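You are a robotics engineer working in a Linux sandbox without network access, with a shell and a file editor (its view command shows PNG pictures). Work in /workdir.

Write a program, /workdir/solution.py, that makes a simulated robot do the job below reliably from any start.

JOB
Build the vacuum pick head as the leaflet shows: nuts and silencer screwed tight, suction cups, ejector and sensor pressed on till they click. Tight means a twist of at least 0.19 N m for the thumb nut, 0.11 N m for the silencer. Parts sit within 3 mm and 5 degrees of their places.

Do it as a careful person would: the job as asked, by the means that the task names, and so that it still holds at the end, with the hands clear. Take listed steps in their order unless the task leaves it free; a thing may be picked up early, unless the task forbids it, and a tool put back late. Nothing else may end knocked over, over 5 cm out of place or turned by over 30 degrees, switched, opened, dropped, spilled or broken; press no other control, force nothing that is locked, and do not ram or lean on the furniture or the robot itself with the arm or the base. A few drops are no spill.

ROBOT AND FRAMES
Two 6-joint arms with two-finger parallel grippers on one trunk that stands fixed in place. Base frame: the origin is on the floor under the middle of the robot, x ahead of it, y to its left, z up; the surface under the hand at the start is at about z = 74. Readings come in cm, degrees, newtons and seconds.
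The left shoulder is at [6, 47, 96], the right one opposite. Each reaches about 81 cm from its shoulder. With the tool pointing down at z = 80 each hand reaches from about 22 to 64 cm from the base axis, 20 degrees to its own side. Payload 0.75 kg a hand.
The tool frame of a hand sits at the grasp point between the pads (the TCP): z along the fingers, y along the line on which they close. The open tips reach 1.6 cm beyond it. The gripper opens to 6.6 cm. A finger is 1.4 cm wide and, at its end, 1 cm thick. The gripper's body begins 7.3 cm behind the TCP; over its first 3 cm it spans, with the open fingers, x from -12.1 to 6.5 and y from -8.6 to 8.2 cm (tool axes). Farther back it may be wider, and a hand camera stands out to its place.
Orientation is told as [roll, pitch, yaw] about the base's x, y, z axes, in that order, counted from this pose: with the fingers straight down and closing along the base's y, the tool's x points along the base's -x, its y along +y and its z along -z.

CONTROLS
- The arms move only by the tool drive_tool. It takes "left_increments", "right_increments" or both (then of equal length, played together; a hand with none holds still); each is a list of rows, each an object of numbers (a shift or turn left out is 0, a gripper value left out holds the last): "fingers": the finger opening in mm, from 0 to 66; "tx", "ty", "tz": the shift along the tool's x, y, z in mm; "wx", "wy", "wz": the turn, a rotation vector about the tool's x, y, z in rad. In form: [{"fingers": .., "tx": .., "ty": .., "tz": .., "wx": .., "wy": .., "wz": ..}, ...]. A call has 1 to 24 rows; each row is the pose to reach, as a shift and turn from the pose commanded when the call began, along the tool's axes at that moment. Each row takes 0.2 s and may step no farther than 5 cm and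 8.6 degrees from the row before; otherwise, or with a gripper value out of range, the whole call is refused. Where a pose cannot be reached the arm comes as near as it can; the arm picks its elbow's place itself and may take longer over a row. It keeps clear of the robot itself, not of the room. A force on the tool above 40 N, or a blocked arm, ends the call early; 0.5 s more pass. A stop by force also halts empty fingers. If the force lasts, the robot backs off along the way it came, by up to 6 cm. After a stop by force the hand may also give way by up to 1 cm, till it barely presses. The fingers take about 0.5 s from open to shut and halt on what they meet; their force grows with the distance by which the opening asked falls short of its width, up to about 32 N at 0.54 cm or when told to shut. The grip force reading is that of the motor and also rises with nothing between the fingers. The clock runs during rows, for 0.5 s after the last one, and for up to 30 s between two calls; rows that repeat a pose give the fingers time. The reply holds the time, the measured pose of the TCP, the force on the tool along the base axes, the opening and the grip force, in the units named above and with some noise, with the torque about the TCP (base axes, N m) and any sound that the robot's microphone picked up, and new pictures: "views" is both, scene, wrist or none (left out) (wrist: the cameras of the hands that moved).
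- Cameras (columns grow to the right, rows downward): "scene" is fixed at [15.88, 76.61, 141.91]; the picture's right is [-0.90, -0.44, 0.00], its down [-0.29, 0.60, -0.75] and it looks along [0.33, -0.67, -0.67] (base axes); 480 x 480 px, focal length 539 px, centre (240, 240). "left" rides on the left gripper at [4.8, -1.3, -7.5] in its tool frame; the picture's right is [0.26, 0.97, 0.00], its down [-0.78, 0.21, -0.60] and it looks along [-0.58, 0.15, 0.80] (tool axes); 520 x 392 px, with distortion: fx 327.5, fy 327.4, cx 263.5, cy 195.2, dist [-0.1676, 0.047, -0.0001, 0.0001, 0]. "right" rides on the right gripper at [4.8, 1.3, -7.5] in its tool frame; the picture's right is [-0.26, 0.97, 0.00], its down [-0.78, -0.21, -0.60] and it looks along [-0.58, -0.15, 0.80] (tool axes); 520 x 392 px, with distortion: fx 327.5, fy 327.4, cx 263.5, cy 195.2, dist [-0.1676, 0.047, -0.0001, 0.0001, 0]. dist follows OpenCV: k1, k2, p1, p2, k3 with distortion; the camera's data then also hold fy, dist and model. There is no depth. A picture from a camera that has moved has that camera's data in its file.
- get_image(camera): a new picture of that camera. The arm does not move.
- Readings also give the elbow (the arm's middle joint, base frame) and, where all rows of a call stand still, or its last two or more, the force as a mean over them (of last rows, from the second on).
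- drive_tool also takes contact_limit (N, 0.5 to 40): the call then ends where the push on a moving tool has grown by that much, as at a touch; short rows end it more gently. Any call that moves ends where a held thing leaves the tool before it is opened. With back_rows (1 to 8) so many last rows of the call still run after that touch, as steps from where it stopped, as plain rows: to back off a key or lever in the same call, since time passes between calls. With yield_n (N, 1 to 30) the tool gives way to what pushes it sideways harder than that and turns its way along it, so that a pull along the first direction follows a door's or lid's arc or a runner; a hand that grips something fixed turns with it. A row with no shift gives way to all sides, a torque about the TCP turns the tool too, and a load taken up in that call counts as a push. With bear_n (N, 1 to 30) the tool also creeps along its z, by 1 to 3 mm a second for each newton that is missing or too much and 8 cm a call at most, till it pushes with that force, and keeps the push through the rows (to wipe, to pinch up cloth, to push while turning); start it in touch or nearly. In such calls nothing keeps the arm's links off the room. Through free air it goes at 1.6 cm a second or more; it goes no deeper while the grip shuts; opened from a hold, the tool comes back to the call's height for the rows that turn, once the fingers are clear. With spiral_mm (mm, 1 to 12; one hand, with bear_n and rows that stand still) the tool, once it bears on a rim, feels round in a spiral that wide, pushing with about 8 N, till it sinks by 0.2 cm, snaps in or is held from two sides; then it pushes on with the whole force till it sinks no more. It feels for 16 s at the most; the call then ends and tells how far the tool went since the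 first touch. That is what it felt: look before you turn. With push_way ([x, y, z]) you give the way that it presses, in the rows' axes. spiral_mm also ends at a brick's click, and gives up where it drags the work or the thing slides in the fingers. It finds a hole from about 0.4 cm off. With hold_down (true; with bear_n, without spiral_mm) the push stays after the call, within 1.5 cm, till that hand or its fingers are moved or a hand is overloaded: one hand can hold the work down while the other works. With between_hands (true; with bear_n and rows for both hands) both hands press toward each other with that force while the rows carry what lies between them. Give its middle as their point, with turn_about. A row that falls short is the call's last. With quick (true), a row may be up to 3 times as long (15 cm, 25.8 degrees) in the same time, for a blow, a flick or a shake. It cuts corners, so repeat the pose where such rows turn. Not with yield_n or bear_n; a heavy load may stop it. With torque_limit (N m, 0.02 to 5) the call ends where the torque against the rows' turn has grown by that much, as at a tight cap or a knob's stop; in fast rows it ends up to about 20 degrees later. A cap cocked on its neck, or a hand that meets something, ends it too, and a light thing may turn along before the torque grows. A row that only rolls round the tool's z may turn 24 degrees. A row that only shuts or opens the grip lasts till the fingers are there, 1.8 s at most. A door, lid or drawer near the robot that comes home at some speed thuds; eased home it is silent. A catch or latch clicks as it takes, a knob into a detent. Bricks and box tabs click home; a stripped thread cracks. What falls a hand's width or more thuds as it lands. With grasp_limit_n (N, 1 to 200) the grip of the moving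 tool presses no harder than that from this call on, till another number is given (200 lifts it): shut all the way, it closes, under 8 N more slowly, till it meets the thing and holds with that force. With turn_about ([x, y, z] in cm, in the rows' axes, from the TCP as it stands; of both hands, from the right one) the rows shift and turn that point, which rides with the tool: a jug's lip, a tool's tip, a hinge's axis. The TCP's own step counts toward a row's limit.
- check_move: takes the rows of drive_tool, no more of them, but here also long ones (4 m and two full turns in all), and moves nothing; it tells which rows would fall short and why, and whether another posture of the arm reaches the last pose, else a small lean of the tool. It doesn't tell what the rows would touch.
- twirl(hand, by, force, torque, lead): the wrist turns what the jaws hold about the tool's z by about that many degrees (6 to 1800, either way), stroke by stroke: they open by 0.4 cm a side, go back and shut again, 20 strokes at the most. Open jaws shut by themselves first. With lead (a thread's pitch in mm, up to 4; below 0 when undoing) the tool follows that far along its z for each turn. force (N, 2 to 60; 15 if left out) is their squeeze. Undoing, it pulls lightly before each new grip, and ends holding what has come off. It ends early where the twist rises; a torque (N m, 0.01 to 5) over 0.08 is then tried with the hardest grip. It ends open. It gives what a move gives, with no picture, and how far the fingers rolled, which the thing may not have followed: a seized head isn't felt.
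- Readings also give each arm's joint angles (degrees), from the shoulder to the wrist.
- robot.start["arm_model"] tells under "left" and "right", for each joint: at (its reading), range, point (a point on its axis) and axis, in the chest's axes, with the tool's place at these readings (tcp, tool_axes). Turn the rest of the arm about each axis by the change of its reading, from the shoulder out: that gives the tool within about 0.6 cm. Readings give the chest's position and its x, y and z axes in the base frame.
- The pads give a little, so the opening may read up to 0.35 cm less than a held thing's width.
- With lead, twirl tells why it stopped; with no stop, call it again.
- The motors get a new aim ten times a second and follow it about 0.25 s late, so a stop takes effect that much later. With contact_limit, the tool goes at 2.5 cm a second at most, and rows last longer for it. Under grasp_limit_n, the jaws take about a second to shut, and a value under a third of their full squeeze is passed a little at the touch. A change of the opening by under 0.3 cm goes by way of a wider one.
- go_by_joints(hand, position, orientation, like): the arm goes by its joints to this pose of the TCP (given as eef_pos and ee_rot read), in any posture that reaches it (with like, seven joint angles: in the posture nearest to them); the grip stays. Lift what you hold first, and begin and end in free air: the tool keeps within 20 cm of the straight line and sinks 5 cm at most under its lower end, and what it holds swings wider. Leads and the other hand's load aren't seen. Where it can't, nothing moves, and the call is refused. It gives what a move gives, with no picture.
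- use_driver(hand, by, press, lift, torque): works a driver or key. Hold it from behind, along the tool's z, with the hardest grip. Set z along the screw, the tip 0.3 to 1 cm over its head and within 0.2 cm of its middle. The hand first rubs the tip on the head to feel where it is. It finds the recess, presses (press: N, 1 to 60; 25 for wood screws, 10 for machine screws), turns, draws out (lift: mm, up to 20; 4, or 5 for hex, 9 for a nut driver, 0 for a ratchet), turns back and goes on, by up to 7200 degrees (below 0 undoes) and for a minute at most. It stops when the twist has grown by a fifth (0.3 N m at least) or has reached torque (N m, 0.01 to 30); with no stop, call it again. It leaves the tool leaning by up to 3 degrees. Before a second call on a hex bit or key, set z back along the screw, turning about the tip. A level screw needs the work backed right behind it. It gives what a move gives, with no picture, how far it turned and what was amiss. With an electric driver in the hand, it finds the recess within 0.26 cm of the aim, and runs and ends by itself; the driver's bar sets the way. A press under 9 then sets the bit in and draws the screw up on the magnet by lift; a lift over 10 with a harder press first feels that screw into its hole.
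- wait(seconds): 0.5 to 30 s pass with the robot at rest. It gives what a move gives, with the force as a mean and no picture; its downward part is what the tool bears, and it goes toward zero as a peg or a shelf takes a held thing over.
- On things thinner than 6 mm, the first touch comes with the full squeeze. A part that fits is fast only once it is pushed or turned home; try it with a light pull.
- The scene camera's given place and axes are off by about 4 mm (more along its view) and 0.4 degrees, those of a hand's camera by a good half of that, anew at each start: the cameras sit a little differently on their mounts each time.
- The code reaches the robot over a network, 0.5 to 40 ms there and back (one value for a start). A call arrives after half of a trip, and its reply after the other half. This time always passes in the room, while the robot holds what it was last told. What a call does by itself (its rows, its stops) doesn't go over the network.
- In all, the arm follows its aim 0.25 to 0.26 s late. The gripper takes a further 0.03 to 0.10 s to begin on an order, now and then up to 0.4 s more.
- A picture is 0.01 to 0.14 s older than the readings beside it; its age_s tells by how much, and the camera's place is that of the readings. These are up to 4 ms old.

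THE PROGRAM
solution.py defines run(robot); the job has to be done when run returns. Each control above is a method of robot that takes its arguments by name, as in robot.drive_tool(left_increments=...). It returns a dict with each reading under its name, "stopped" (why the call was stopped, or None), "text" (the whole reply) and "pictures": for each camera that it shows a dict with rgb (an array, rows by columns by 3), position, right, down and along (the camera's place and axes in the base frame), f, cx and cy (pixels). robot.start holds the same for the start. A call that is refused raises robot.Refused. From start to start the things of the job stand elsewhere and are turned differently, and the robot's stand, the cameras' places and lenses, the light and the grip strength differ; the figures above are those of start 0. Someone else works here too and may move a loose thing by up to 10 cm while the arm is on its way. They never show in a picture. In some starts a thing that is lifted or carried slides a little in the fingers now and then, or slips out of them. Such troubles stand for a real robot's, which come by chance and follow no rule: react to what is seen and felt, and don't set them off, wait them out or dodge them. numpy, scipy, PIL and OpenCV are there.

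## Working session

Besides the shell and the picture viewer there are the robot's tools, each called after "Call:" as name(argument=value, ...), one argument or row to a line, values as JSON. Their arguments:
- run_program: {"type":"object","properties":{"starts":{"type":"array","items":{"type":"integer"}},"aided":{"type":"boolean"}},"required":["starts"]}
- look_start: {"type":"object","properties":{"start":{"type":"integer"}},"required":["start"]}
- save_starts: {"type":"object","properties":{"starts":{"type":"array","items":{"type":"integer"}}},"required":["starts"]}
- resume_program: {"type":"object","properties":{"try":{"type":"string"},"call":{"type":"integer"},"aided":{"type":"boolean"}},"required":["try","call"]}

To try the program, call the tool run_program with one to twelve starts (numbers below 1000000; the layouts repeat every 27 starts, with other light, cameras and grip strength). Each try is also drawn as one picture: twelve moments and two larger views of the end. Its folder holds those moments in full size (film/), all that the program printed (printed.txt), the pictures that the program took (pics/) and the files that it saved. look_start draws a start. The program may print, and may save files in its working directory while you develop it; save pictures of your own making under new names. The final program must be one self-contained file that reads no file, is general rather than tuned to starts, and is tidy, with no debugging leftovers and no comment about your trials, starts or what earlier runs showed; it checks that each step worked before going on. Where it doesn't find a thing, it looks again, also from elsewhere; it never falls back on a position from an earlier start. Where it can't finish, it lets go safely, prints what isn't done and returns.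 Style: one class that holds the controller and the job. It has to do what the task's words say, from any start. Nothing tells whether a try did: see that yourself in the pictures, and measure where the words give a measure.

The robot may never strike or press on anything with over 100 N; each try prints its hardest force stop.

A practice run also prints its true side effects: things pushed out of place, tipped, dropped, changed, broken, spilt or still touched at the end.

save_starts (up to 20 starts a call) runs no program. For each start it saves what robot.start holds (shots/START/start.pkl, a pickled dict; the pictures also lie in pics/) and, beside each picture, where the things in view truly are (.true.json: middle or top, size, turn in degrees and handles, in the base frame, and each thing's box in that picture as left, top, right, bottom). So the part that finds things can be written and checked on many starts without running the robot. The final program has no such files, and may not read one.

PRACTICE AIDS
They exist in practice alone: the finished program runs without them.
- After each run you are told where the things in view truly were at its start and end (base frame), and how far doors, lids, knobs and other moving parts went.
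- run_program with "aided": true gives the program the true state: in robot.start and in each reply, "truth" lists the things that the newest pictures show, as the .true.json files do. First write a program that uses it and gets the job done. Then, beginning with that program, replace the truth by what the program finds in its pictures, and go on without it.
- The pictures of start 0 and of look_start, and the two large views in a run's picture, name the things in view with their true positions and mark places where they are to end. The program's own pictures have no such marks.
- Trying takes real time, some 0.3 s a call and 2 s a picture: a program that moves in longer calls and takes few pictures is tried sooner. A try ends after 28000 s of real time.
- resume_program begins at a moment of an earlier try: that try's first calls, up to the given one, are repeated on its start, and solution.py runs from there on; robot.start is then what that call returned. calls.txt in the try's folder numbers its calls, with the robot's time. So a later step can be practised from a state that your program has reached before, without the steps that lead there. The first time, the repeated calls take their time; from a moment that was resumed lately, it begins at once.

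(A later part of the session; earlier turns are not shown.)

```bash
cd /workdir && cat src/c_parts.py src/c_scene.py
```

```text
# ---------------------------------------------------------------------------- shapes

@dataclass(frozen=True, eq=False)
class Solid:
    """A box, or a cylinder about its z."""
    pose: np.ndarray
    half: np.ndarray
    is_round: bool = False


@dataclass(frozen=True, eq=False)
class Kind:
    """A sort of thing. Its frame lies at the middle of its underside, z up as it is mounted.

    solids are the room it takes. Its outline is that of a profile of (radius, z) corners turned
    about z, or of boxes, and shows the tint above the height plug. Marks are dark spots on its
    top and underside. A grip is (x, y, z, turn about z, width); symmetry is the number of turns
    about z that leave it the same.
    """
    name: str
    solids: tuple
    profile: tuple = ()
    boxes: tuple = ()
    tint: tuple = (0.0, 0.0, 0.0)
    plug: float = 0.0
    top_marks: tuple = ()
    under_marks: tuple = ()
    grips: tuple = ()
    symmetry: int = 24
    most_lean: float = 150.0
    lying: tuple = (90,)


@dataclass(eq=False)
class Thing:
    kind: Kind
    pose: np.ndarray
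    merit: float = 1.0


@dataclass(frozen=True, eq=False)
class Seat:
    """A part's place on the body, and how far above that it meets the mouth of its seat.

    It has entered once it has sunk by depth, if it has a narrow mouth to find. It is made fast by
    a push of up to click newtons, or else by so many turns and a twist.
    """
    kind: Kind
    pose: np.ndarray
    travel: float
    depth: float = 0.35
    click: float = 0.0
    twist: float = 0.0
    turns: float = 0.0


def block(low, high):
    return Solid(shift(*np.add(low, high) / 2), np.subtract(high, low) / 2)


def post(x, y, radius, top):
    return Solid(shift(x, y, top / 2), np.array([radius, radius, top / 2]), True)


def turned(name, profile, grip, width, **more):
    radius, height = np.max(profile, 0)
    return Kind(name, (post(0, 0, radius, height),), profile, grips=((0, 0, grip, 0, width),),
                **more)


def hole(x, y, z, radius, count=20):
    return circle_edge((x, y, z), radius, -BRIGHTER, count)


def rim(z, radius):
    return circle_edge((0, 0, z), radius, ANY_STEP)


PLATE = ((-14.5, -5.65, 0.0), (14.5, 5.65, 0.6))
BAR = ((-14.0, -4.6, 0.6), (14.0, -1.0, 2.6))
BLOCK = ((-7.5, 1.6, 0.6), (7.5, 5.0, 2.45))
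BAR_Y, BLOCK_Y, WASHER_TOP, STUD_TOP = -2.8, 3.3, 2.93, 4.8
PORT_XS, STUD_XS = (-7.5, -2.5, 2.5, 7.5), (-12.4, 12.4)
EJECTOR_X, SENSOR_X = -5.5, 5.5
HOUSING = ((-1.35, -1.05, 0.97), (1.35, 1.05, 3.26))
STRIP_BOX = ((-13.7, -1.4, 0.0), (13.7, 1.4, 0.8))
STEM_TRAY = ((-9.8, -5.5, 0.0), (9.8, 5.5, 0.6))
FITTING_TRAY = ((-8.5, -5.5, 0.0), (8.5, 5.5, 0.6))
REST_BOXES = (((-4.4, -2.0, 0.0), (4.4, 2.0, 0.3)), ((-5.6, -2.8, 0.0), (-4.4, 2.8, 1.2)),
              ((4.4, -2.8, 0.0), (5.6, 2.8, 1.2)))

BODY = Kind("body", (block(*PLATE), block(*BAR), block(*BLOCK),
                     *(post(x, BAR_Y, 0.35, STUD_TOP) for x in STUD_XS)),
            grips=tuple((x, BAR_Y, 1.8, face, 3.6) for x in (-10, -5, 0, 5, 10) for face in (0, 180)),
            symmetry=1, most_lean=45)
BODY_BUT_BAR = replace(BODY, solids=BODY.solids[:1] + BODY.solids[2:])
BODY_BUT_STUDS = replace(BODY, solids=BODY.solids[:3])
STUD = turned("stud", ((0.3, 0), (0.3, 4.65), (0.2, STUD_TOP)), 0, 0)
STEM = turned("stem", ((0.55, 0), (0.55, 1.2), (0.95, 1.2), (0.95, 1.45), (0.6, 1.45), (0.6, 4.25),
                       (0.3, 4.65), (0.28, 5.0), (0.12, 5.2)), 3.2, 1.2, tint=(0.55, 0.25, -0.8),
              lying=(97,), most_lean=105)
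CUP = turned("cup", ((0.78, 0), (0.78, 0.65), (1.12, 0.97), (0.88, 1.24), (1.19, 1.85),
                     (1.19, 1.9)), 1.4, 2.3, tint=(-0.65, 0.75, -0.1),
             under_marks=(hole(0, 0, 0, 0.3), rim(0, 0.75)), lying=(88, 70))
NUT = turned("nut", ((0.6, 0), (0.6, 0.4), (1.27, 0.4), (1.27, 1.5)), 0.95, 2.5,
             top_marks=(hole(0, 0, 1.5, 0.32, 30),), under_marks=(hole(0, 0, 0, 0.32, 30), rim(0, 0.6)),
             lying=(90, 40))
SILENCER = turned("silencer", ((0.45, 0), (0.45, 0.7), (1.0, 0.7), (1.25, 1.1), (1.25, 4.25),
                               (1.05, 4.5)),
                  3.0, 2.5, top_marks=(rim(4.5, 1.05),), under_marks=(rim(0, 0.45),))
EJECTOR = turned("ejector", ((0.45, 0), (0.55, 0.25), (0.55, 1.35), (0.95, 1.35), (0.94, 3.0), (0.8, 3.2)),
                 2.4, 1.9, tint=(0.8, -0.25, -0.55), plug=1.35, under_marks=(hole(0, 0, 0, 0.45),))
SENSOR = Kind("sensor", (block((-1.4, -1.1, 0), (1.4, 1.1, 3.3)),),
              boxes=(HOUSING, ((-0.58, -0.39, 0), (0.58, 0.39, 0.97))), tint=(0.5, 0.3, -0.8),
              plug=0.97, top_marks=tuple(rectangle_edges((-1.05, -0.78), (1.05, 0.78), 3.3,
                                                         -BRIGHTER, 0.15)),
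              grips=((0, 0, 2.3, 0, 2.2), (0, 0, 2.3, 90, 2.8)), symmetry=2)
STRIP = Kind("strip", (block(*STRIP_BOX),), boxes=(STRIP_BOX,),
             top_marks=tuple(hole(x, 0, 0.8, 0.7 if x in PORT_XS else 0.37, 16)
                             for x in PORT_XS + STUD_XS),
             grips=tuple((x, 0, 0.5, 0, 2.8) for x in (0, -2, 2, -4.5, 4.5)), symmetry=2,
             most_lean=45, lying=())
STEM_STAND = Kind("stem stand", (block(*STEM_TRAY), *(post(x, 3, 1.05, 1.9) for x in PORT_XS),
                                 *(post(x, -3, 0.3, 1.4) for x in PORT_XS)),
                  boxes=(STEM_TRAY,), tint=-BRIGHTER,
                  top_marks=tuple(hole(x, 3, 1.9, 0.62) for x in PORT_XS))
FITTING_STAND = Kind("fitting stand", (block(*FITTING_TRAY), post(-5.7, 3, 1.05, 2.1),
                                       post(0, 3, 0.95, 1.6), block((4.4, 1.9, 0), (7, 4.1, 1.7)),
                                       *(post(x, -3, 0.3, 1.4) for x in (-2.9, 2.9))),
                     boxes=(FITTING_TRAY,), tint=-BRIGHTER,
                     top_marks=(hole(-5.7, 3, 2.1, 0.65), hole(0, 3, 1.5, 0.5),
                                hole(5.7, 3, 1.6, 0.6)))
STRIP_REST = Kind("strip rest", tuple(block(*box) for box in REST_BOXES), boxes=REST_BOXES,
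                  tint=-BRIGHTER)
STANDS = (STEM_STAND, FITTING_STAND, STRIP_REST)
BOARD = turn(-28 * DEG) @ shift(0, 4, 15)
LEAFLET = Kind("leaflet", (Solid(BOARD, np.array([21.3, 4.0, 15.3])),))
TRAYS = (STEM_STAND, FITTING_STAND)
PEDESTAL = Thing(Kind("pedestal", (block((-20, -36, -10), (18, 36, 11.5)),)), shift(z=TABLE))
UNSEEN = Kind("unseen", (block((-50, -70, 0), (30, 70, 9)), Solid(BOARD, np.array([70, 4.0, 15.3]))))

SEATS = (*(Seat(STEM, shift(x, BAR_Y, 1.4), 1.2) for x in PORT_XS),
         Seat(STRIP, shift(0, BAR_Y, WASHER_TOP), 3.67, 0.0),
         *(Seat(NUT, shift(x, BAR_Y, 3.73), 1.07, 0.26, twist=0.19, turns=6) for x in STUD_XS),
         Seat(SILENCER, shift(0, BLOCK_Y, 1.75), 0.7, twist=0.11, turns=3),
         Seat(EJECTOR, shift(EJECTOR_X, BLOCK_Y, 1.1), 1.35, click=21),
         Seat(SENSOR, shift(SENSOR_X, BLOCK_Y, 1.55), 0.9, 0.3, click=21),
         *(Seat(CUP, shift(x, BAR_Y, 6.05), 0.55, 0.25, click=12) for x in PORT_XS))


def corners_of(solid):
    count = 12 if solid.is_round else 4
    angles = (np.arange(count) + 0.5) * 2 * np.pi / count
    ring = np.c_[np.cos(angles), np.sin(angles)] / np.cos(np.pi / count)
    return carry(solid.pose, np.array([(x, y, z) for x, y in ring for z in (-1, 1)]) * solid.half)


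def merit_of(thing):
    return thing.merit


def middle_of(thing):
    return (thing.pose @ thing.kind.solids[0].pose)[:3, 3]


def points_of(thing):
    """Points along the edges of a thing's main solid."""
    corners = carry(thing.pose, corners_of(thing.kind.solids[0]))
    return np.linspace(corners, np.roll(corners, 2, 0), 96 // len(corners) - 3, False).reshape(-1, 3)


def distance_to(solid, local):
    """How far points, given in a solid's own axes, lie outside it."""
    if solid.is_round:
        beyond = np.c_[norm(local[:, :2]), np.abs(local[:, 2])] - solid.half[1:]
    else:
        beyond = np.abs(local) - solid.half
    return norm(np.maximum(beyond, 0)) + np.minimum(beyond.max(-1), 0)


def room_at(things, points, most=8.0):
    """How far each point is from the nearest of the things, as far as most."""
    flat = np.reshape(points, (-1, 3))
    room = np.full(len(flat), most)
    low, high = flat.min(0, initial=1e3), flat.max(0, initial=-1e3)
    for thing in things:
        for solid in thing.kind.solids:
            pose = thing.pose @ solid.pose
            middle, extent = pose[:3, 3], np.abs(pose[:3, :3]) @ solid.half + most
            if (middle + extent > low).all() and (middle - extent < high).all():
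                near = np.flatnonzero(flat[:, 2] < middle[2] + extent[2])
                near = near[(np.abs(flat[near, :2] - middle[:2]) < extent[:2]).all(1)]
                apart = distance_to(solid, carry(inverse(pose), flat[near]))
                room[near] = np.minimum(room[near], apart)
    return room.reshape(np.shape(points)[:-1])


def silhouettes(shot, things):
    mask = np.zeros_like(shot.hidden)
    for thing in things:
        for solid in thing.kind.solids:
            corners = carry(inverse(shot.camera) @ thing.pose, corners_of(solid))
            if not solid.is_round:
                corners = np.linspace(corners[:, None], corners[None], 7).reshape(-1, 3)
            ahead = corners[corners[:, 2] > 0.5 * norm(corners[:, :2])]
            if len(ahead) > 2:
                paint_hull(mask, project(shot.lens, ahead))
    return mask


def masked(shot, things, margin=1):
    """The shot with these things hidden too."""
    return replace(shot, hidden=shot.hidden | grown(silhouettes(shot, things), margin))


# ---------------------------------------------------------------------------- edges of shapes

def eye_of(shot, pose):
    return (inverse(pose) @ shot.camera)[:3, 3]


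def behind_box(eye, points, box):
    """Which points the box hides from the eye."""
    rays = eye - points + 1e-9
    a, b = (np.add(box[0], 0.04) - points) / rays, (np.add(box[1], -0.04) - points) / rays
    leave = np.maximum(a, b).min(1)
    return (np.minimum(a, b).max(1) < leave) & (leave > 0)


@lru_cache
def rings_of(kind):
    return joined([circle_edge((0, 0, z), radius, kind.tint, int(12 + 30 * radius))
                   for radius, z in kind.profile])


def turned_outline(kind, eye):
    """The outline of a part that is round about its z, as seen from the eye."""
    radii, heights = np.array(kind.profile).T
    edges = [rings_of(kind)]
    for (r0, z0), (r1, z1) in zip(kind.profile, kind.profile[1:]):
        apart = r0 + (r1 - r0) * (eye[2] - z0) / max(z1 - z0, 1e-9)
        if z1 > z0 + 0.2 and abs(apart) < norm(eye[:2]):
            for side in (1, -1):
                spoke = turn(z=bearing(eye) + side * np.arccos(apart / norm(eye[:2])))[:3, 0]
                edges.append(line_edge(r0 * spoke + z0 * UP, r1 * spoke + z1 * UP, kind.tint, 0.15))
    points, tangents, steps = joined(edges)
    sight = unit(eye - points) + 1e-9
    left = unit(np.cross(sight, tangents))
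    inward = np.where((left * points)[:, :2].sum(1) < 0, 1, -1)[:, None]
    beside = points - 0.025 * inward * left
    nearest = -(beside * sight)[:, :2].sum(1) / norm(sight[:, :2]) ** 2
    along = np.c_[(heights - beside[:, 2:]) / sight[:, 2:], nearest]
    rays = beside[:, None] + along[..., None] * sight[:, None]
    widths = np.c_[np.tile(radii, (len(rays), 1)), np.interp(rays[:, -1, 2], heights, radii, 0, 0)]
    return chosen((points, tangents * inward, steps), (norm(rays[..., :2]) > widths).all(1))


def box_outline(box, eye, step):
    """The edges of a box that lie between a face turned to the eye and one turned away."""
    box, edges = np.array(box), []
    spacing = np.clip(np.ptp(box, axis=0).max() / 20, 0.15, 0.5)
    facing = np.array([eye < box[0], eye > box[1]])
    for axis in range(3):
        a, b = (axis + 1) % 3, (axis + 2) % 3
        for i, j in ((0, 0), (0, 1), (1, 0), (1, 1)):
            if facing[i, a] != facing[j, b]:
                ends = box.copy()
                ends[:, a], ends[:, b] = box[i, a], box[j, b]
                inward = np.cross(eye - ends[0], ends[1] - ends[0]) @ (box.mean(0) - ends[0])
                edges.append(line_edge(*ends[::1 if inward > 0 else -1], step, spacing))
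    return edges


def edges_of_kind(kind, shot, pose):
    """All that the shot would show of the edges of a thing in this pose."""
    eye = eye_of(shot, pose)
    edges = [turned_outline(kind, eye)] if kind.profile else [hole(0, 0, 0, 0, 0)]
    for box in kind.boxes:
        edges += box_outline(box, eye, kind.tint)
    points, tangents, steps = joined(edges)
    edges = [(points, tangents, steps * (points[:, 2:] >= kind.plug))]
    for marks, side in ((kind.top_marks, 1), (kind.under_marks, -1)):
        edges += [(points, side * tangents, steps) for points, tangents, steps in marks
                  if side * unit(eye - points[0])[2] > 0.3]
    edges = joined(edges)
    for box in kind.boxes:
        edges = chosen(edges, ~behind_box(eye, edges[0], box))
    return edges


@lru_cache
def body_edge_sets():
    """The edges along the top and the foot of bar and block, and those of the holes."""
    tops = (rectangle_edges(*BAR, BAR[1][2], BLUER)
            + rectangle_edges(*BLOCK, BLOCK[1][2], -BRIGHTER))
    feet = (rectangle_edges(*BAR, BAR[0][2], BLUER)
            + rectangle_edges(*BLOCK, BLOCK[0][2], -BRIGHTER))
    holes = [hole(x, BAR_Y, BAR[1][2], 0.63) for x in PORT_XS]
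    holes += [circle_edge((x, BAR_Y, WASHER_TOP), 0.8, ANY_STEP) for x in STUD_XS]
    holes += [hole(EJECTOR_X, BLOCK_Y, BLOCK[1][2], 0.65), hole(0, BLOCK_Y, BLOCK[1][2], 0.515)]
    return joined(tops), joined(feet), joined(holes)


def body_edges(shot, pose, details=True):
    """The body's outline in a shot; with details also its inner edges and holes."""
    eye = eye_of(shot, pose)
    tops, feet, holes = body_edge_sets()
    facing = (np.cross(tops[1], UP) * (eye - tops[0])).sum(1) > 0
    sets = [chosen(tops, ~facing), chosen(feet, facing)]
    if details:
        sets += [holes, chosen((tops[0], tops[1], 0 * tops[2]), facing)]
    edges = joined(sets)
    return chosen(edges, ~behind_box(eye, edges[0], BAR) & ~behind_box(eye, edges[0], BLOCK))


def edges_among(things, kind, shot, pose):
    """The edges of a thing that the things round it do not hide."""
    if kind is BODY_BUT_STUDS:
        edges = joined([body_edges(shot, pose), *rectangle_edges(*PLATE, PLATE[1][2], ANY_STEP, 1)])
    else:
        edges = edges_of_kind(kind, shot, pose)
    edges = chosen(edges, sample(shot.hidden, pixels_of(shot, carry(pose, edges[0]))[None], 1)[0] == 0)
    points = carry(pose, edges[0])[:, None]
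    rays = points + unit(shot.camera[:3, 3] - points) * np.arange(0.2, 9, 0.4)[:, None]
    return chosen(edges, room_at(things, rays, 0.1).min(1, initial=1) > 0.03)


def assembly_edges(seats, shot, pose):
    """The edges that the body shows with these seats filled."""
    pieces = [(BODY_BUT_STUDS, np.eye(4))] + [(STUD, shift(x, BAR_Y)) for x in STUD_XS]
    pieces += [(seat.kind, seat.pose) for seat in seats]
< truncated lines 334-455 >
... for half in (0, np.pi)]
    across = held[1, :3] * (1, 1, 0) if kind.profile else max(faces, key=held[1, :3].dot)
    grip = np.array(kind.grips[0][:3])
    place = carry(held, grip) * (1, 0, 1)
    pose = held @ swing(across, held[1, :3])
    return shift(*place - carry(pose, grip)) @ pose


def level(part):
    """The pose that a part is grasped by: its own, or for a strip askew that of one lying flat."""
    if part.kind is STRIP and abs(part.pose[2, 1]) > 0.15:
        return flat_pose(*middle_of(part)[:2], bearing(part.pose[:3, 0]))
    return part.pose


# ---------------------------------------------------------------------------- finding things

MAP_LOW, MAP_HIGH, MAP_STEP = np.array([4.0, -78.0]), np.array([98.0, 78.0]), 0.4
FLAT = firmness((0.05 * DEG, 0.05 * DEG, 4 * DEG), (1.0, 1.0, 0.03))


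def map_points():
    axes = [np.arange(low, high, MAP_STEP) for low, high in zip(MAP_LOW, MAP_HIGH)]
    return np.stack(np.meshgrid(*axes, [TABLE], indexing="ij"), -1)[:, :, 0]


def mosaic(shots, z):
    """A map of the level z, each place from the camera most nearly over it, and where it is known."""
    points = map_points()
    rgb, nearest = np.zeros(points.shape, np.float32), np.full(points.shape[:2], np.inf)
    for shot in shots:
        view, known = top_view(shot, MAP_LOW, MAP_HIGH, z, MAP_STEP)
        away = np.where(known, norm(points[..., :2] - shot.camera[:2, 3]), np.inf)
        rgb[away < nearest] = view[away < nearest]
        nearest = np.minimum(nearest, away)
    return rgb, nearest < np.inf


def hues(rgb):
    """Brightness, and how green, how red and how yellow the colours are beside the table's."""
    light = rgb.mean(-1)
    red, green, blue = np.moveaxis(rgb, -1, 0) / (light + 0.15)
    return light, green - np.maximum(red, blue), red - green, np.minimum(red, green) - blue


def outside(box, x, y):
    """How far places lie outside a box, seen from above."""
    (left, near, _), (right, far, _) = box
    return np.maximum(np.maximum(left - x, x - right), np.maximum(near - y, y - far))


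def over(box, points, margin=0.0):
    return outside(box, points[..., 0], points[..., 1]) < -margin


def ringed(distance):
    """A pattern that asks for a feature within a shape, and for its lack round it."""
    return (distance < 0) - 0.7 * ((distance > 0.3) & (distance < 1.8))


def search_map(features, pattern, half, yaws, allowed=True):
    """The flat pose at which a pattern(x, y) best fits maps of features, and its merit up to 1."""
    cells = int(half / MAP_STEP)
    grid = MAP_STEP * np.moveaxis(np.mgrid[-cells:cells + 1, -cells:cells + 1], 0, -1)
    features = np.pad(np.dstack(features).astype(np.float32), ((cells,), (cells,), (0,)))
    best = (-np.inf, None)
    for yaw in yaws:
        weights = np.dstack(pattern(*np.moveaxis(grid @ turn(z=yaw)[:2, :2], -1, 0)))
        weights = (weights / np.abs(weights).sum()).astype(np.float32)
        merits = np.where(allowed, cv2.matchTemplate(features, weights, cv2.TM_CCORR), -1)
        cell = np.unravel_index(merits.argmax(), merits.shape)
        if merits[cell] > best[0]:
            best = merits[cell], flat_pose(*(MAP_LOW + MAP_STEP * np.array(cell)), yaw)
    return best[1], best[0]


def search_body(shots, centre, radius, yaws, covered=False):
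    """The flat pose near centre that best explains the blue and the black, and its merit.

    covered tells that the strip lies on the blue bar.
    """
    rgb, known = mosaic(shots, TABLE + 2.3)
    light = rgb.mean(2)
    tint = (rgb[..., 2] - rgb[..., 0]) / (3 * light + 0.3)
    blue = tint - np.median(np.append(tint[known & (light > 0.7)], 0)) > 0.075
    dark = ~blue & (light < 0.7)

    def pattern(x, y):
        bar = outside(BAR, x, y)
        return [(bar < 0) * np.where(covered & (bar < -0.5), -0.2, 1) - 0.3 * (abs(bar - 1.4) < 0.6),
                0.4 * (outside(BLOCK, x, y) < 0)]

    return search_map([(2 * blue - 1) * known, (2 * dark - 1) * known], pattern, 16, yaws,
                      norm(map_points()[..., :2] - centre[:2]) < radius)


def view_cost(shot, point):
    """The camera's distance from a point, and much more where it is partly hidden."""
    ring = pixels_of(shot, point + hole(0, 0, 0, 2.2, 8)[0])
    return norm(shot.camera[:3, 3] - point) + 200 * (sample(shot.hidden, ring[None], 1) > 0).mean()


def nearest_shots(shots, point, count):
    """The best few views of a point."""
    costs = [view_cost(shot, point) for shot in shots]
    return [shots[i] for i in np.argsort(costs)[:count] if costs[i] <= max(90, min(costs))]


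def fullest_shots(shots, points, count):
    """The few shots that show most of a large thing's points."""
    shares = [(sample(shot.hidden, pixels_of(shot, points)[None], 1) == 0).mean() for shot in shots]
    return [shots[i] for i in np.argsort(shares)[::-1][:count] if shares[i] >= 0.5 * max(shares)]


def find_table(shots):
    """The box of the table's top, as far back as the arms have work to do."""
    rgb, known = mosaic(shots, TABLE)
    light = np.ma.array(rgb.mean(2), mask=~known)
    x, y = map_points()[:, 0, 0], map_points()[0, :, 1]
    ahead = np.ma.median(light[:, np.abs(y) < 45], axis=1).filled(0)
    rise = (ahead[2:] - ahead[:-2]) * (x[1:-1] < 34) * (ahead[2:] > 0.7)
    near = x[1:-1][rise.argmax()]
    beside = np.ma.median(light[(x > near + 2) & (x < 80)], axis=0).filled(0) < 0.55
    return ((near, y[beside & (y < -45)].max(initial=-65), 0),
            (79.0, y[beside & (y > 45)].min(initial=65), 0))


def find_leaflet(shots):
    """The leaflet, by the foot of its cream board; its frame lies at the middle of that foot."""
    rgb, known = mosaic(shots, TABLE)
    light, _, _, yellow = hues(rgb)
    cream = (light > 0.8) & (yellow > 0.035) & (yellow < 0.3)
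    foot = ((-21, 0, 0), (21, 9, 0))

    def pattern(x, y):
        return [(y < 2.5) * ringed(outside(foot, x, y)) + 0.2 * (outside(foot, x, y) < 0)]

    pose, merit = search_map([(2 * cream - 1) * known], pattern, 24, np.arange(-125, -54) * DEG,
                             map_points()[..., 0] > 50)
    return Thing(LEAFLET, pose, merit)


def find_stand(shots, kind, table, others):
    """A dark stand of this kind: the likeliest dark patches are tried till its edges fit one."""
    shots = [masked(shot, others) for shot in shots]
    rgb, known = mosaic(shots, TABLE + 0.8)
    known &= over(table, map_points()) & (np.ptp(rgb, axis=2) < 0.2)
    tried, found = np.zeros_like(known), []

    def pattern(x, y):
        return [ringed(np.min([outside(box, x, y) for box in kind.boxes], 0))]

    for level in (0.66, 0.66, 0.8, 0.8, 0.55):
        dark = np.clip((level - rgb.mean(2)) / 0.08, -1, 1) * known
        pose, _ = search_map([dark], pattern, 13, np.arange(-180, 0, 4) * DEG, ~tried)
        views = nearest_shots(shots, pose[:3, 3], 2)
        for yaw in (0, np.pi):
            fit = fit_thing(views, kind, pose @ turn(z=yaw), FLAT, (12, 8, 5, 3, 2))
            found.append(Thing(kind, fit.pose, fit.share))
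        if max(map(merit_of, found)) > 0.8:
            break
        tried = (level == 0.66) & (norm(map_points() - pose[:3, 3]) < 5) & ~tried.any()
    return max(found, key=merit_of)


def find_strip(shots, table, others):
    rgb, known = mosaic([masked(shot, others) for shot in shots], TABLE + 1.5)
    light, _, _, yellow = hues(rgb)
    pale = np.clip(3 * (light - 1.05) + 12 * np.minimum(yellow - 0.03, 0.05), -1, 1)

    def pattern(x, y):
        return [ringed(outside(STRIP_BOX, x, y))]

    known &= over(table, map_points())
    pose, _ = search_map([pale * known], pattern, 16, np.arange(0, 180, 2) * DEG)
    views = []
    for x in (-9, 0, 9):
        views += [shot for shot in nearest_shots(shots, carry(pose, (x, 0, 1)), 2)
                  if not any(shot is view for view in views)]
    return fitted_strip(views, pose)


def fitted_strip(shots, guess):
    """The strip about there: on the table, on its rest, or askew between the two."""
    flat, found = flat_pose(*guess[:2, 3], bearing(guess[:3, 0])), []
    for z, roll in ((0, 0), (1.2, 0), (0.65, 28), (0.65, -28)):
        prior = firmness(((3 if roll else 0.1) * DEG, 3 * DEG, 5 * DEG), (1.0, 1.0, 0.3))
        fit = fit_thing(shots, STRIP, flat @ shift(z=z) @ turn(roll * DEG), prior, (12, 8, 5, 3, 2))
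        sunk = TABLE - (fit.pose[2, 3] if not roll else lowest_point(STRIP, fit.pose))
        pose = shift(z=sunk * (sunk > -0.3)) @ fit.pose
        found.append(Thing(STRIP, pose, fit.share - 0.05 * bool(roll)))
    return max(found, key=merit_of)


def lowest_point(kind, pose):
    if kind.profile:
        return carry(pose, rings_of(kind)[0])[:, 2].min()
    return min(carry(pose, corners_of(block(*box)))[:, 2].min() for box in kind.boxes)


def attitudes(kind, spins):
    """The ways a part may stand or lie, upright first, each turned in so many steps."""
    spins = [turn(z=2 * np.pi * i / spins) for i in range(spins)]
    standing = spins[:1] if kind.profile else spins[:len(spins) // 2]
    rolls = [np.eye(4)] + [turn(z=np.pi / 2)] * (not kind.profile)
    return (standing + [spin @ turn(np.pi) for spin in standing]
            + [spin @ turn(tilt * DEG) @ roll for spin in spins for tilt in kind.lying
               for roll in rolls])


def resting(kind, attitude, place, floor):
    """The pose of a part in this attitude with its middle over the place."""
    pose = shift(*place[:2]) @ attitude @ inverse(kind.solids[0].pose)
    return shift(z=floor - lowest_point(kind, pose)) @ pose


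def floors_at(stands, place, margin):
    """The levels that a part may stand on at about this place."""
    depth = min([outside(stand.kind.boxes[0], *carry(inverse(stand.pose), place)[:2])
                 for stand in stands if stand.kind in TRAYS], default=99)
    return [TABLE] * bool(depth > -margin) + [TABLE + STEM_TRAY[1][2]] * bool(depth < margin)


def oddity(part, stands):
    """How much less likely this pose of a part is than standing upright."""
    tilt = angle_between(part.pose[:3, 2], UP) / DEG
    lowest = lowest_point(part.kind, part.pose)
    afloat = min(abs(lowest - floor) for floor in floors_at(stands, middle_of(part), 0.7))
    askew = min(abs(tilt - usual) for usual in (0, 180) + part.kind.lying)
    return 0.12 * (tilt > 10) + 0.4 * max(afloat - 0.15, 0) + 0.01 * max(askew - 8, 0)


def recognise(shots, kind, sighting, stands):
    """The pose of a part of this kind that best explains what is seen along a line of sight.

    sighting(z) gives the place where that line crosses the level z.
    """
    reach = min(0.9 * shots[0].lens[0] / norm(shots[0].camera[:3, 3] - sighting(TABLE)), 16)
    spot = kind.solids[0].pose[:3, 3] + kind.plug / 2 * UP

    def fitted(guess, reaches):
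        standing = abs(guess[2, 2]) > 0.99
        tilt = 0.2 * DEG if standing else 3 * DEG
        prior = firmness((tilt, tilt, 20 * DEG), (1, 1, 0.05 if standing else 0.1))
        fit = fit_thing(shots, kind, guess, about(guess, carry(guess, spot), prior), reaches)
        return Thing(kind, fit.pose, fit.share - oddity(Thing(kind, fit.pose), stands))

    found = []
    for attitude in attitudes(kind, 12):
        if attitude[2, 2] < 0.99 and max(map(merit_of, found)) > 0.8:
            break
        for floor in floors_at(stands, sighting(TABLE + 1.8), 1.5):
            guess = resting(kind, attitude, (0, 0), floor)
            for share in (0, 0.45, 0.9) if abs(attitude[2, 2]) > 0.99 else (0,):
                seen = carry(guess, spot) + share * kind.solids[0].half[2] * UP
                found.append(fitted(shift(*sighting(seen[2]) - seen) @ guess,
                                    (reach, reach * 0.7, reach * 0.4, 3, 2)))
    found += [fitted(part.pose, (reach * 0.6, reach * 0.4, 3, 2))
              for part in sorted(found, key=merit_of)[-3:] if part.merit < 0.85]
    return max(found, key=merit_of)


def blobs_of(mask, scale, least):
    """The middles of the patches that have about a part's size."""
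    mask = cv2.morphologyEx(mask.astype(np.uint8), cv2.MORPH_CLOSE, np.ones((5, 5), np.uint8))
    _, _, stats, middles = cv2.connectedComponentsWithStats(mask)
    return [middle for area, middle in zip(stats[1:, cv2.CC_STAT_AREA], middles[1:])
            if least < area / scale[int(middle[1]), int(middle[0])] ** 2 < 30]


def bores_in(shot, light, free):
    """Pixels that are dark amid an even, lighter ring of a nut's size."""
    soft = cv2.GaussianBlur(light, (0, 0), 1.0)
    darkest = (soft == cv2.erode(soft, np.ones((7, 7), np.uint8))) & free
    darkest &= cv2.morphologyEx(soft, cv2.MORPH_BLACKHAT, np.ones((21, 21), np.uint8)) > 0.08
    pixels = np.argwhere(darkest)[:, ::-1]
    if not len(pixels):
        return []
    rings = on_level(shot, pixels, TABLE + 1.6)[:, None] + hole(0, 0, 0, 0.8, 12)[0]
    around = np.sort(sample(light, pixels_of(shot, rings)), 1)
    dimmest, brightest, inside = around[:, 1], around[:, -2], light[darkest]
    return pixels[(inside < 0.85 * dimmest) & (dimmest > 0.6)
                  & (brightest - dimmest < 0.8 * (dimmest - inside))]


def spots_in(shot, known, table):
    """Pixels that show something new on the table, each with the kinds that it may be."""
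    light, green, red, yellow = hues(cv2.GaussianBlur(shot.rgb, (0, 0), 0.8))
    ground = on_level(shot, np.dstack(np.indices(light.shape)[::-1]), TABLE + 1)
    scale = shot.lens[0] / norm(ground - shot.camera[:3, 3])
    free = over(table, ground) & (scale > 5)
    free &= masked(shot, known, 3).hidden == 0
    tints = ((green > 0.14, (CUP,)), (red > 0.4, (EJECTOR,)),
             ((yellow > 0.22) & (red < 0.4) & (green < 0.1), (STEM, SENSOR)))
    plain = free & (grown(np.any([mask for mask, _ in tints], 0).astype(np.uint8), 4) == 0)
    spots = [(pixel, kinds) for mask, kinds in tints for pixel in blobs_of(mask & free, scale, 0.8)]
    cream = plain & (yellow > 0.04) & (light > 0.6)
    spots += [(pixel, (SILENCER,)) for pixel in blobs_of(cream, scale, 1.5)]
    return spots + [(pixel, (NUT,)) for pixel in bores_in(shot, light, plain)]


def find_parts(shots, known, stands, table):
    """The small loose parts that the shots show, the likeliest first."""
    spots = [(shot, pixel, kinds) for shot in shots for pixel, kinds in spots_in(shot, known, table)]

    def awkwardness(spot):
        shot, pixel, kinds = spot
        place = on_level(shot, pixel, TABLE + 1.5)
        return (NUT in kinds, view_cost(shot, place))

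    parts = []
    for shot, pixel, kinds in sorted(spots, key=awkwardness):
        line = np.array([on_level(shot, pixel, TABLE + z) for z in np.arange(0.5, 4.6, 0.5)])
        if room_at([part for part in parts if part.merit > 0.35], line).min() > 0.5:
            views = [shot] + [view for view in nearest_shots(shots, line[2], 2) if view is not shot][:1]
            parts.append(max((recognise(views, kind, partial(on_level, shot, pixel), stands)
                              for kind in kinds), key=merit_of))
    return sorted(parts, key=merit_of, reverse=True)
```

```bash
cd /workdir && sed -n 328,467p src/c_parts.py
```

```text
def assembly_edges(seats, shot, pose):
    """The edges that the body shows with these seats filled."""
    pieces = [(BODY_BUT_STUDS, np.eye(4))] + [(STUD, shift(x, BAR_Y)) for x in STUD_XS]
    pieces += [(seat.kind, seat.pose) for seat in seats]
    things, sets = [Thing(kind, pose @ place) for kind, place in pieces], []
    for thing, (kind, place) in zip(things, pieces):
        others = [other for other in things if other is not thing or kind is BODY_BUT_STUDS]
        points, tangents, steps = edges_among(others, kind, shot, thing.pose)
        sets.append(chosen((carry(place, points), tangents @ place[:3, :3].T, steps),
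                           slice(None, None, 2 if kind.profile else 1)))
    return joined(sets)


def about(pose, point, information):
    """Information given in base axes about a point, in the axes of a pose."""
    to_point = adjoint(shift(*-np.asarray(point)) @ pose)
    return to_point.T @ information @ to_point


def fit_thing(shots, kind, guess, prior, reaches, edges_of=edges_of_kind):
    """Fits a thing to the shots; the spin of a round part cannot be seen and is left alone."""
    no_spin = np.diag([0, 0, 1e8 * bool(kind.profile), 0, 0, 0])
    return fit_model(shots, partial(edges_of, kind), guess, prior + no_spin, reaches)


# ---------------------------------------------------------------------------- the gripper

FINGER_OUTLINE = (((1.539, 1.779, -2.0), (0.812, 0.213, 1.627)),
                  ((0.526, -0.007, 1.627), (-0.158, -0.013, 1.62)),
                  ((-0.158, -0.013, 1.62), (-2.206, 0.559, -4.0)))
FINGER_BLADE = np.array([(0.82, 0, 1.63), (0.82, 0.21, 1.63), (-0.16, 0, 1.63),
                         (-0.16, 0.2, 1.63), (1.95, 2.65, -4.0), (2.2, 0.2, -4.3),
                         (-3.2, 0.8, -6.7), (-3.2, 2.6, -6.7), (1.0, 2.6, -6.7)])
FINGER_KNUCKLE = np.array([(1.65 + 1.15 * np.cos(a), y, -4.9 + 1.15 * np.sin(a))
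                           for a in np.arange(12) * np.pi / 6 for y in (0.45, 2.7)]
                          + [(x, y, -7.0) for x in (0.0, 2.2) for y in (0.6, 2.7)])
# Rows of z, lowest x, highest x and thickness.
FINGER_SECTIONS = np.array([(-7.3, -3.2, 2.4, 2.7), (-5.8, -2.9, 2.8, 2.7), (-4.5, -2.4, 2.8, 2.7),
                            (-3.2, -1.9, 1.9, 2.3), (-2.0, -1.5, 1.6, 1.8), (-1.0, -1.1, 1.35, 1.4),
                            (-0.2, -0.8, 1.2, 1.1), (0.5, -0.55, 1.05, 0.85),
                            (1.1, -0.35, 0.95, 0.65), (1.62, -0.2, 0.85, 0.5)])
# Rows of x, y, z and radius: rail, camera, counterweight and wrist.
PALM_BALLS = np.array([(x, y, -8.7, 1.5) for x in (-1.0, 1.0) for y in np.linspace(-7.2, 7.2, 9)]
                      + [(5.3, y, -8.3, 1.4) for y in (-1.3, 0.0, 1.3)]
                      + [(x, y, -11.7, 2.3) for x in (-10.0, -7.0, -4.0) for y in (-0.8, 0.8)]
                      + [(-1.0, 0.0, z, 4.3) for z in (-13.0, -17.0, -21.0)])


def on_finger(points, gap, side):
    return np.add(points, (0, gap / 2, 0)) * (1, side, 1)


def finger_edges(shot, _):
    return joined([line_edge(*on_finger(ends, shot.gap, side)[::side], -BRIGHTER, 0.2)
                   for side in (1, -1) for ends in FINGER_OUTLINE])


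def finger_mask(lens, shape, mount, gap, margin):
    mask = np.zeros(shape, np.uint8)
    for side in (1, -1):
        for piece in (FINGER_BLADE, FINGER_KNUCKLE):
            corners = carry(inverse(mount), on_finger(piece, gap, side))
            between = np.linspace(corners[:, None], corners[None], 5).reshape(-1, 3)
            paint_hull(mask, project(lens, between))
    return grown(mask, margin)


def edges_past_fingers(kind, shot, pose):
    """The edges of a part between the fingers that these do not hide, all in the tool's axes."""
    edges = edges_of_kind(kind, shot, pose)
    points = carry(pose, edges[0])
    x, y, z = np.linspace(points, shot.camera[:3, 3], 40)[1:30].T
    low, high, thick = (np.interp(z, FINGER_SECTIONS[:, 0], column)
                        for column in FINGER_SECTIONS.T[1:])
    depth = np.abs(y) - shot.gap / 2
    inside = (z < 1.7) & (x > low) & (x < high + 0.05) & (depth > -0.03) & (depth < thick)
    return chosen(edges, ~inside.any(1))


def finger_points(narrow, wide):
    """Points round the room that the fingers take between these two openings."""
    return np.array([(x, side * y, z) for z, low, high, thick in FINGER_SECTIONS
                     for x in np.linspace(low, high, 2 + int((high - low) / 1.1))
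                     for y in (narrow / 2, (narrow + wide) / 4 + thick / 2, wide / 2 + thick)
                     for side in (1, -1)])


def gripper_room(tools, narrow, wide, things, most, load=()):
    """For each tool pose, how far the gripper and its load's points stay off things and table."""
    fingers = np.vstack([finger_points(narrow, wide), np.reshape(load, (-1, 3))])
    fingers, balls = carry_all(tools, fingers), carry_all(tools, PALM_BALLS[:, :3])
    fingers = np.minimum(room_at(things, fingers, most), fingers[..., 2] - TABLE + 0.2)
    balls = np.minimum(room_at(things, balls, most + 5), balls[..., 2] - TABLE)
    return np.minimum(fingers.min(-1), (balls - PALM_BALLS[:, 3] - 0.5).min(-1))


# ---------------------------------------------------------------------------- grasps

OPENING = 1.3


def spins_of(kind):
    return np.array([turn(z=2 * np.pi * i / kind.symmetry) for i in range(kind.symmetry)])


@lru_cache
def grasps_of(kind):
    """Tool poses in a part's frame, indexed [grasp, spin], with each grasp's width and cost.

    A grasp leans the tool about the line on which the fingers close, and has the part more or
    less deep between them. Spins that leave the part the same leave the grasp the same.
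    """
    tools, widths, costs = [], [], []
    for x, y, z, face, width in kind.grips:
        for lean in np.arange(-kind.most_lean, kind.most_lean + 1, 7.5):
            for pinch in (0.5, 0.9, 1.25):
                tool = leaning_tool(x, y, z, face * DEG, lean * DEG) @ shift(z=-pinch)
                tools.append(spins_of(kind) @ tool)
                widths.append(width)
                costs.append(0.6 * pinch + 0.003 * abs(lean) + 0.02 * x ** 2)
    return np.array(tools), np.array(widths), np.array(costs)


def seated(kind, held):
    """A part's pose in the tool's axes, once the flat pads have centred and aligned it."""
    faces = [turn(z=face * DEG + half)[:3, 1] for *_, face, _ in kind.grips for half in (0, np.pi)]
    across = held[1, :3] * (1, 1, 0) if kind.profile else max(faces, key=held[1, :3].dot)
    grip = np.array(kind.grips[0][:3])
    place = carry(held, grip) * (1, 0, 1)
    pose = held @ swing(across, held[1, :3])
    return shift(*place - carry(pose, grip)) @ pose


def level(part):
    """The pose that a part is grasped by: its own, or for a strip askew that of one lying flat."""
    if part.kind is STRIP and abs(part.pose[2, 1]) > 0.15:
        return flat_pose(*middle_of(part)[:2], bearing(part.pose[:3, 0]))
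    return part.pose
```

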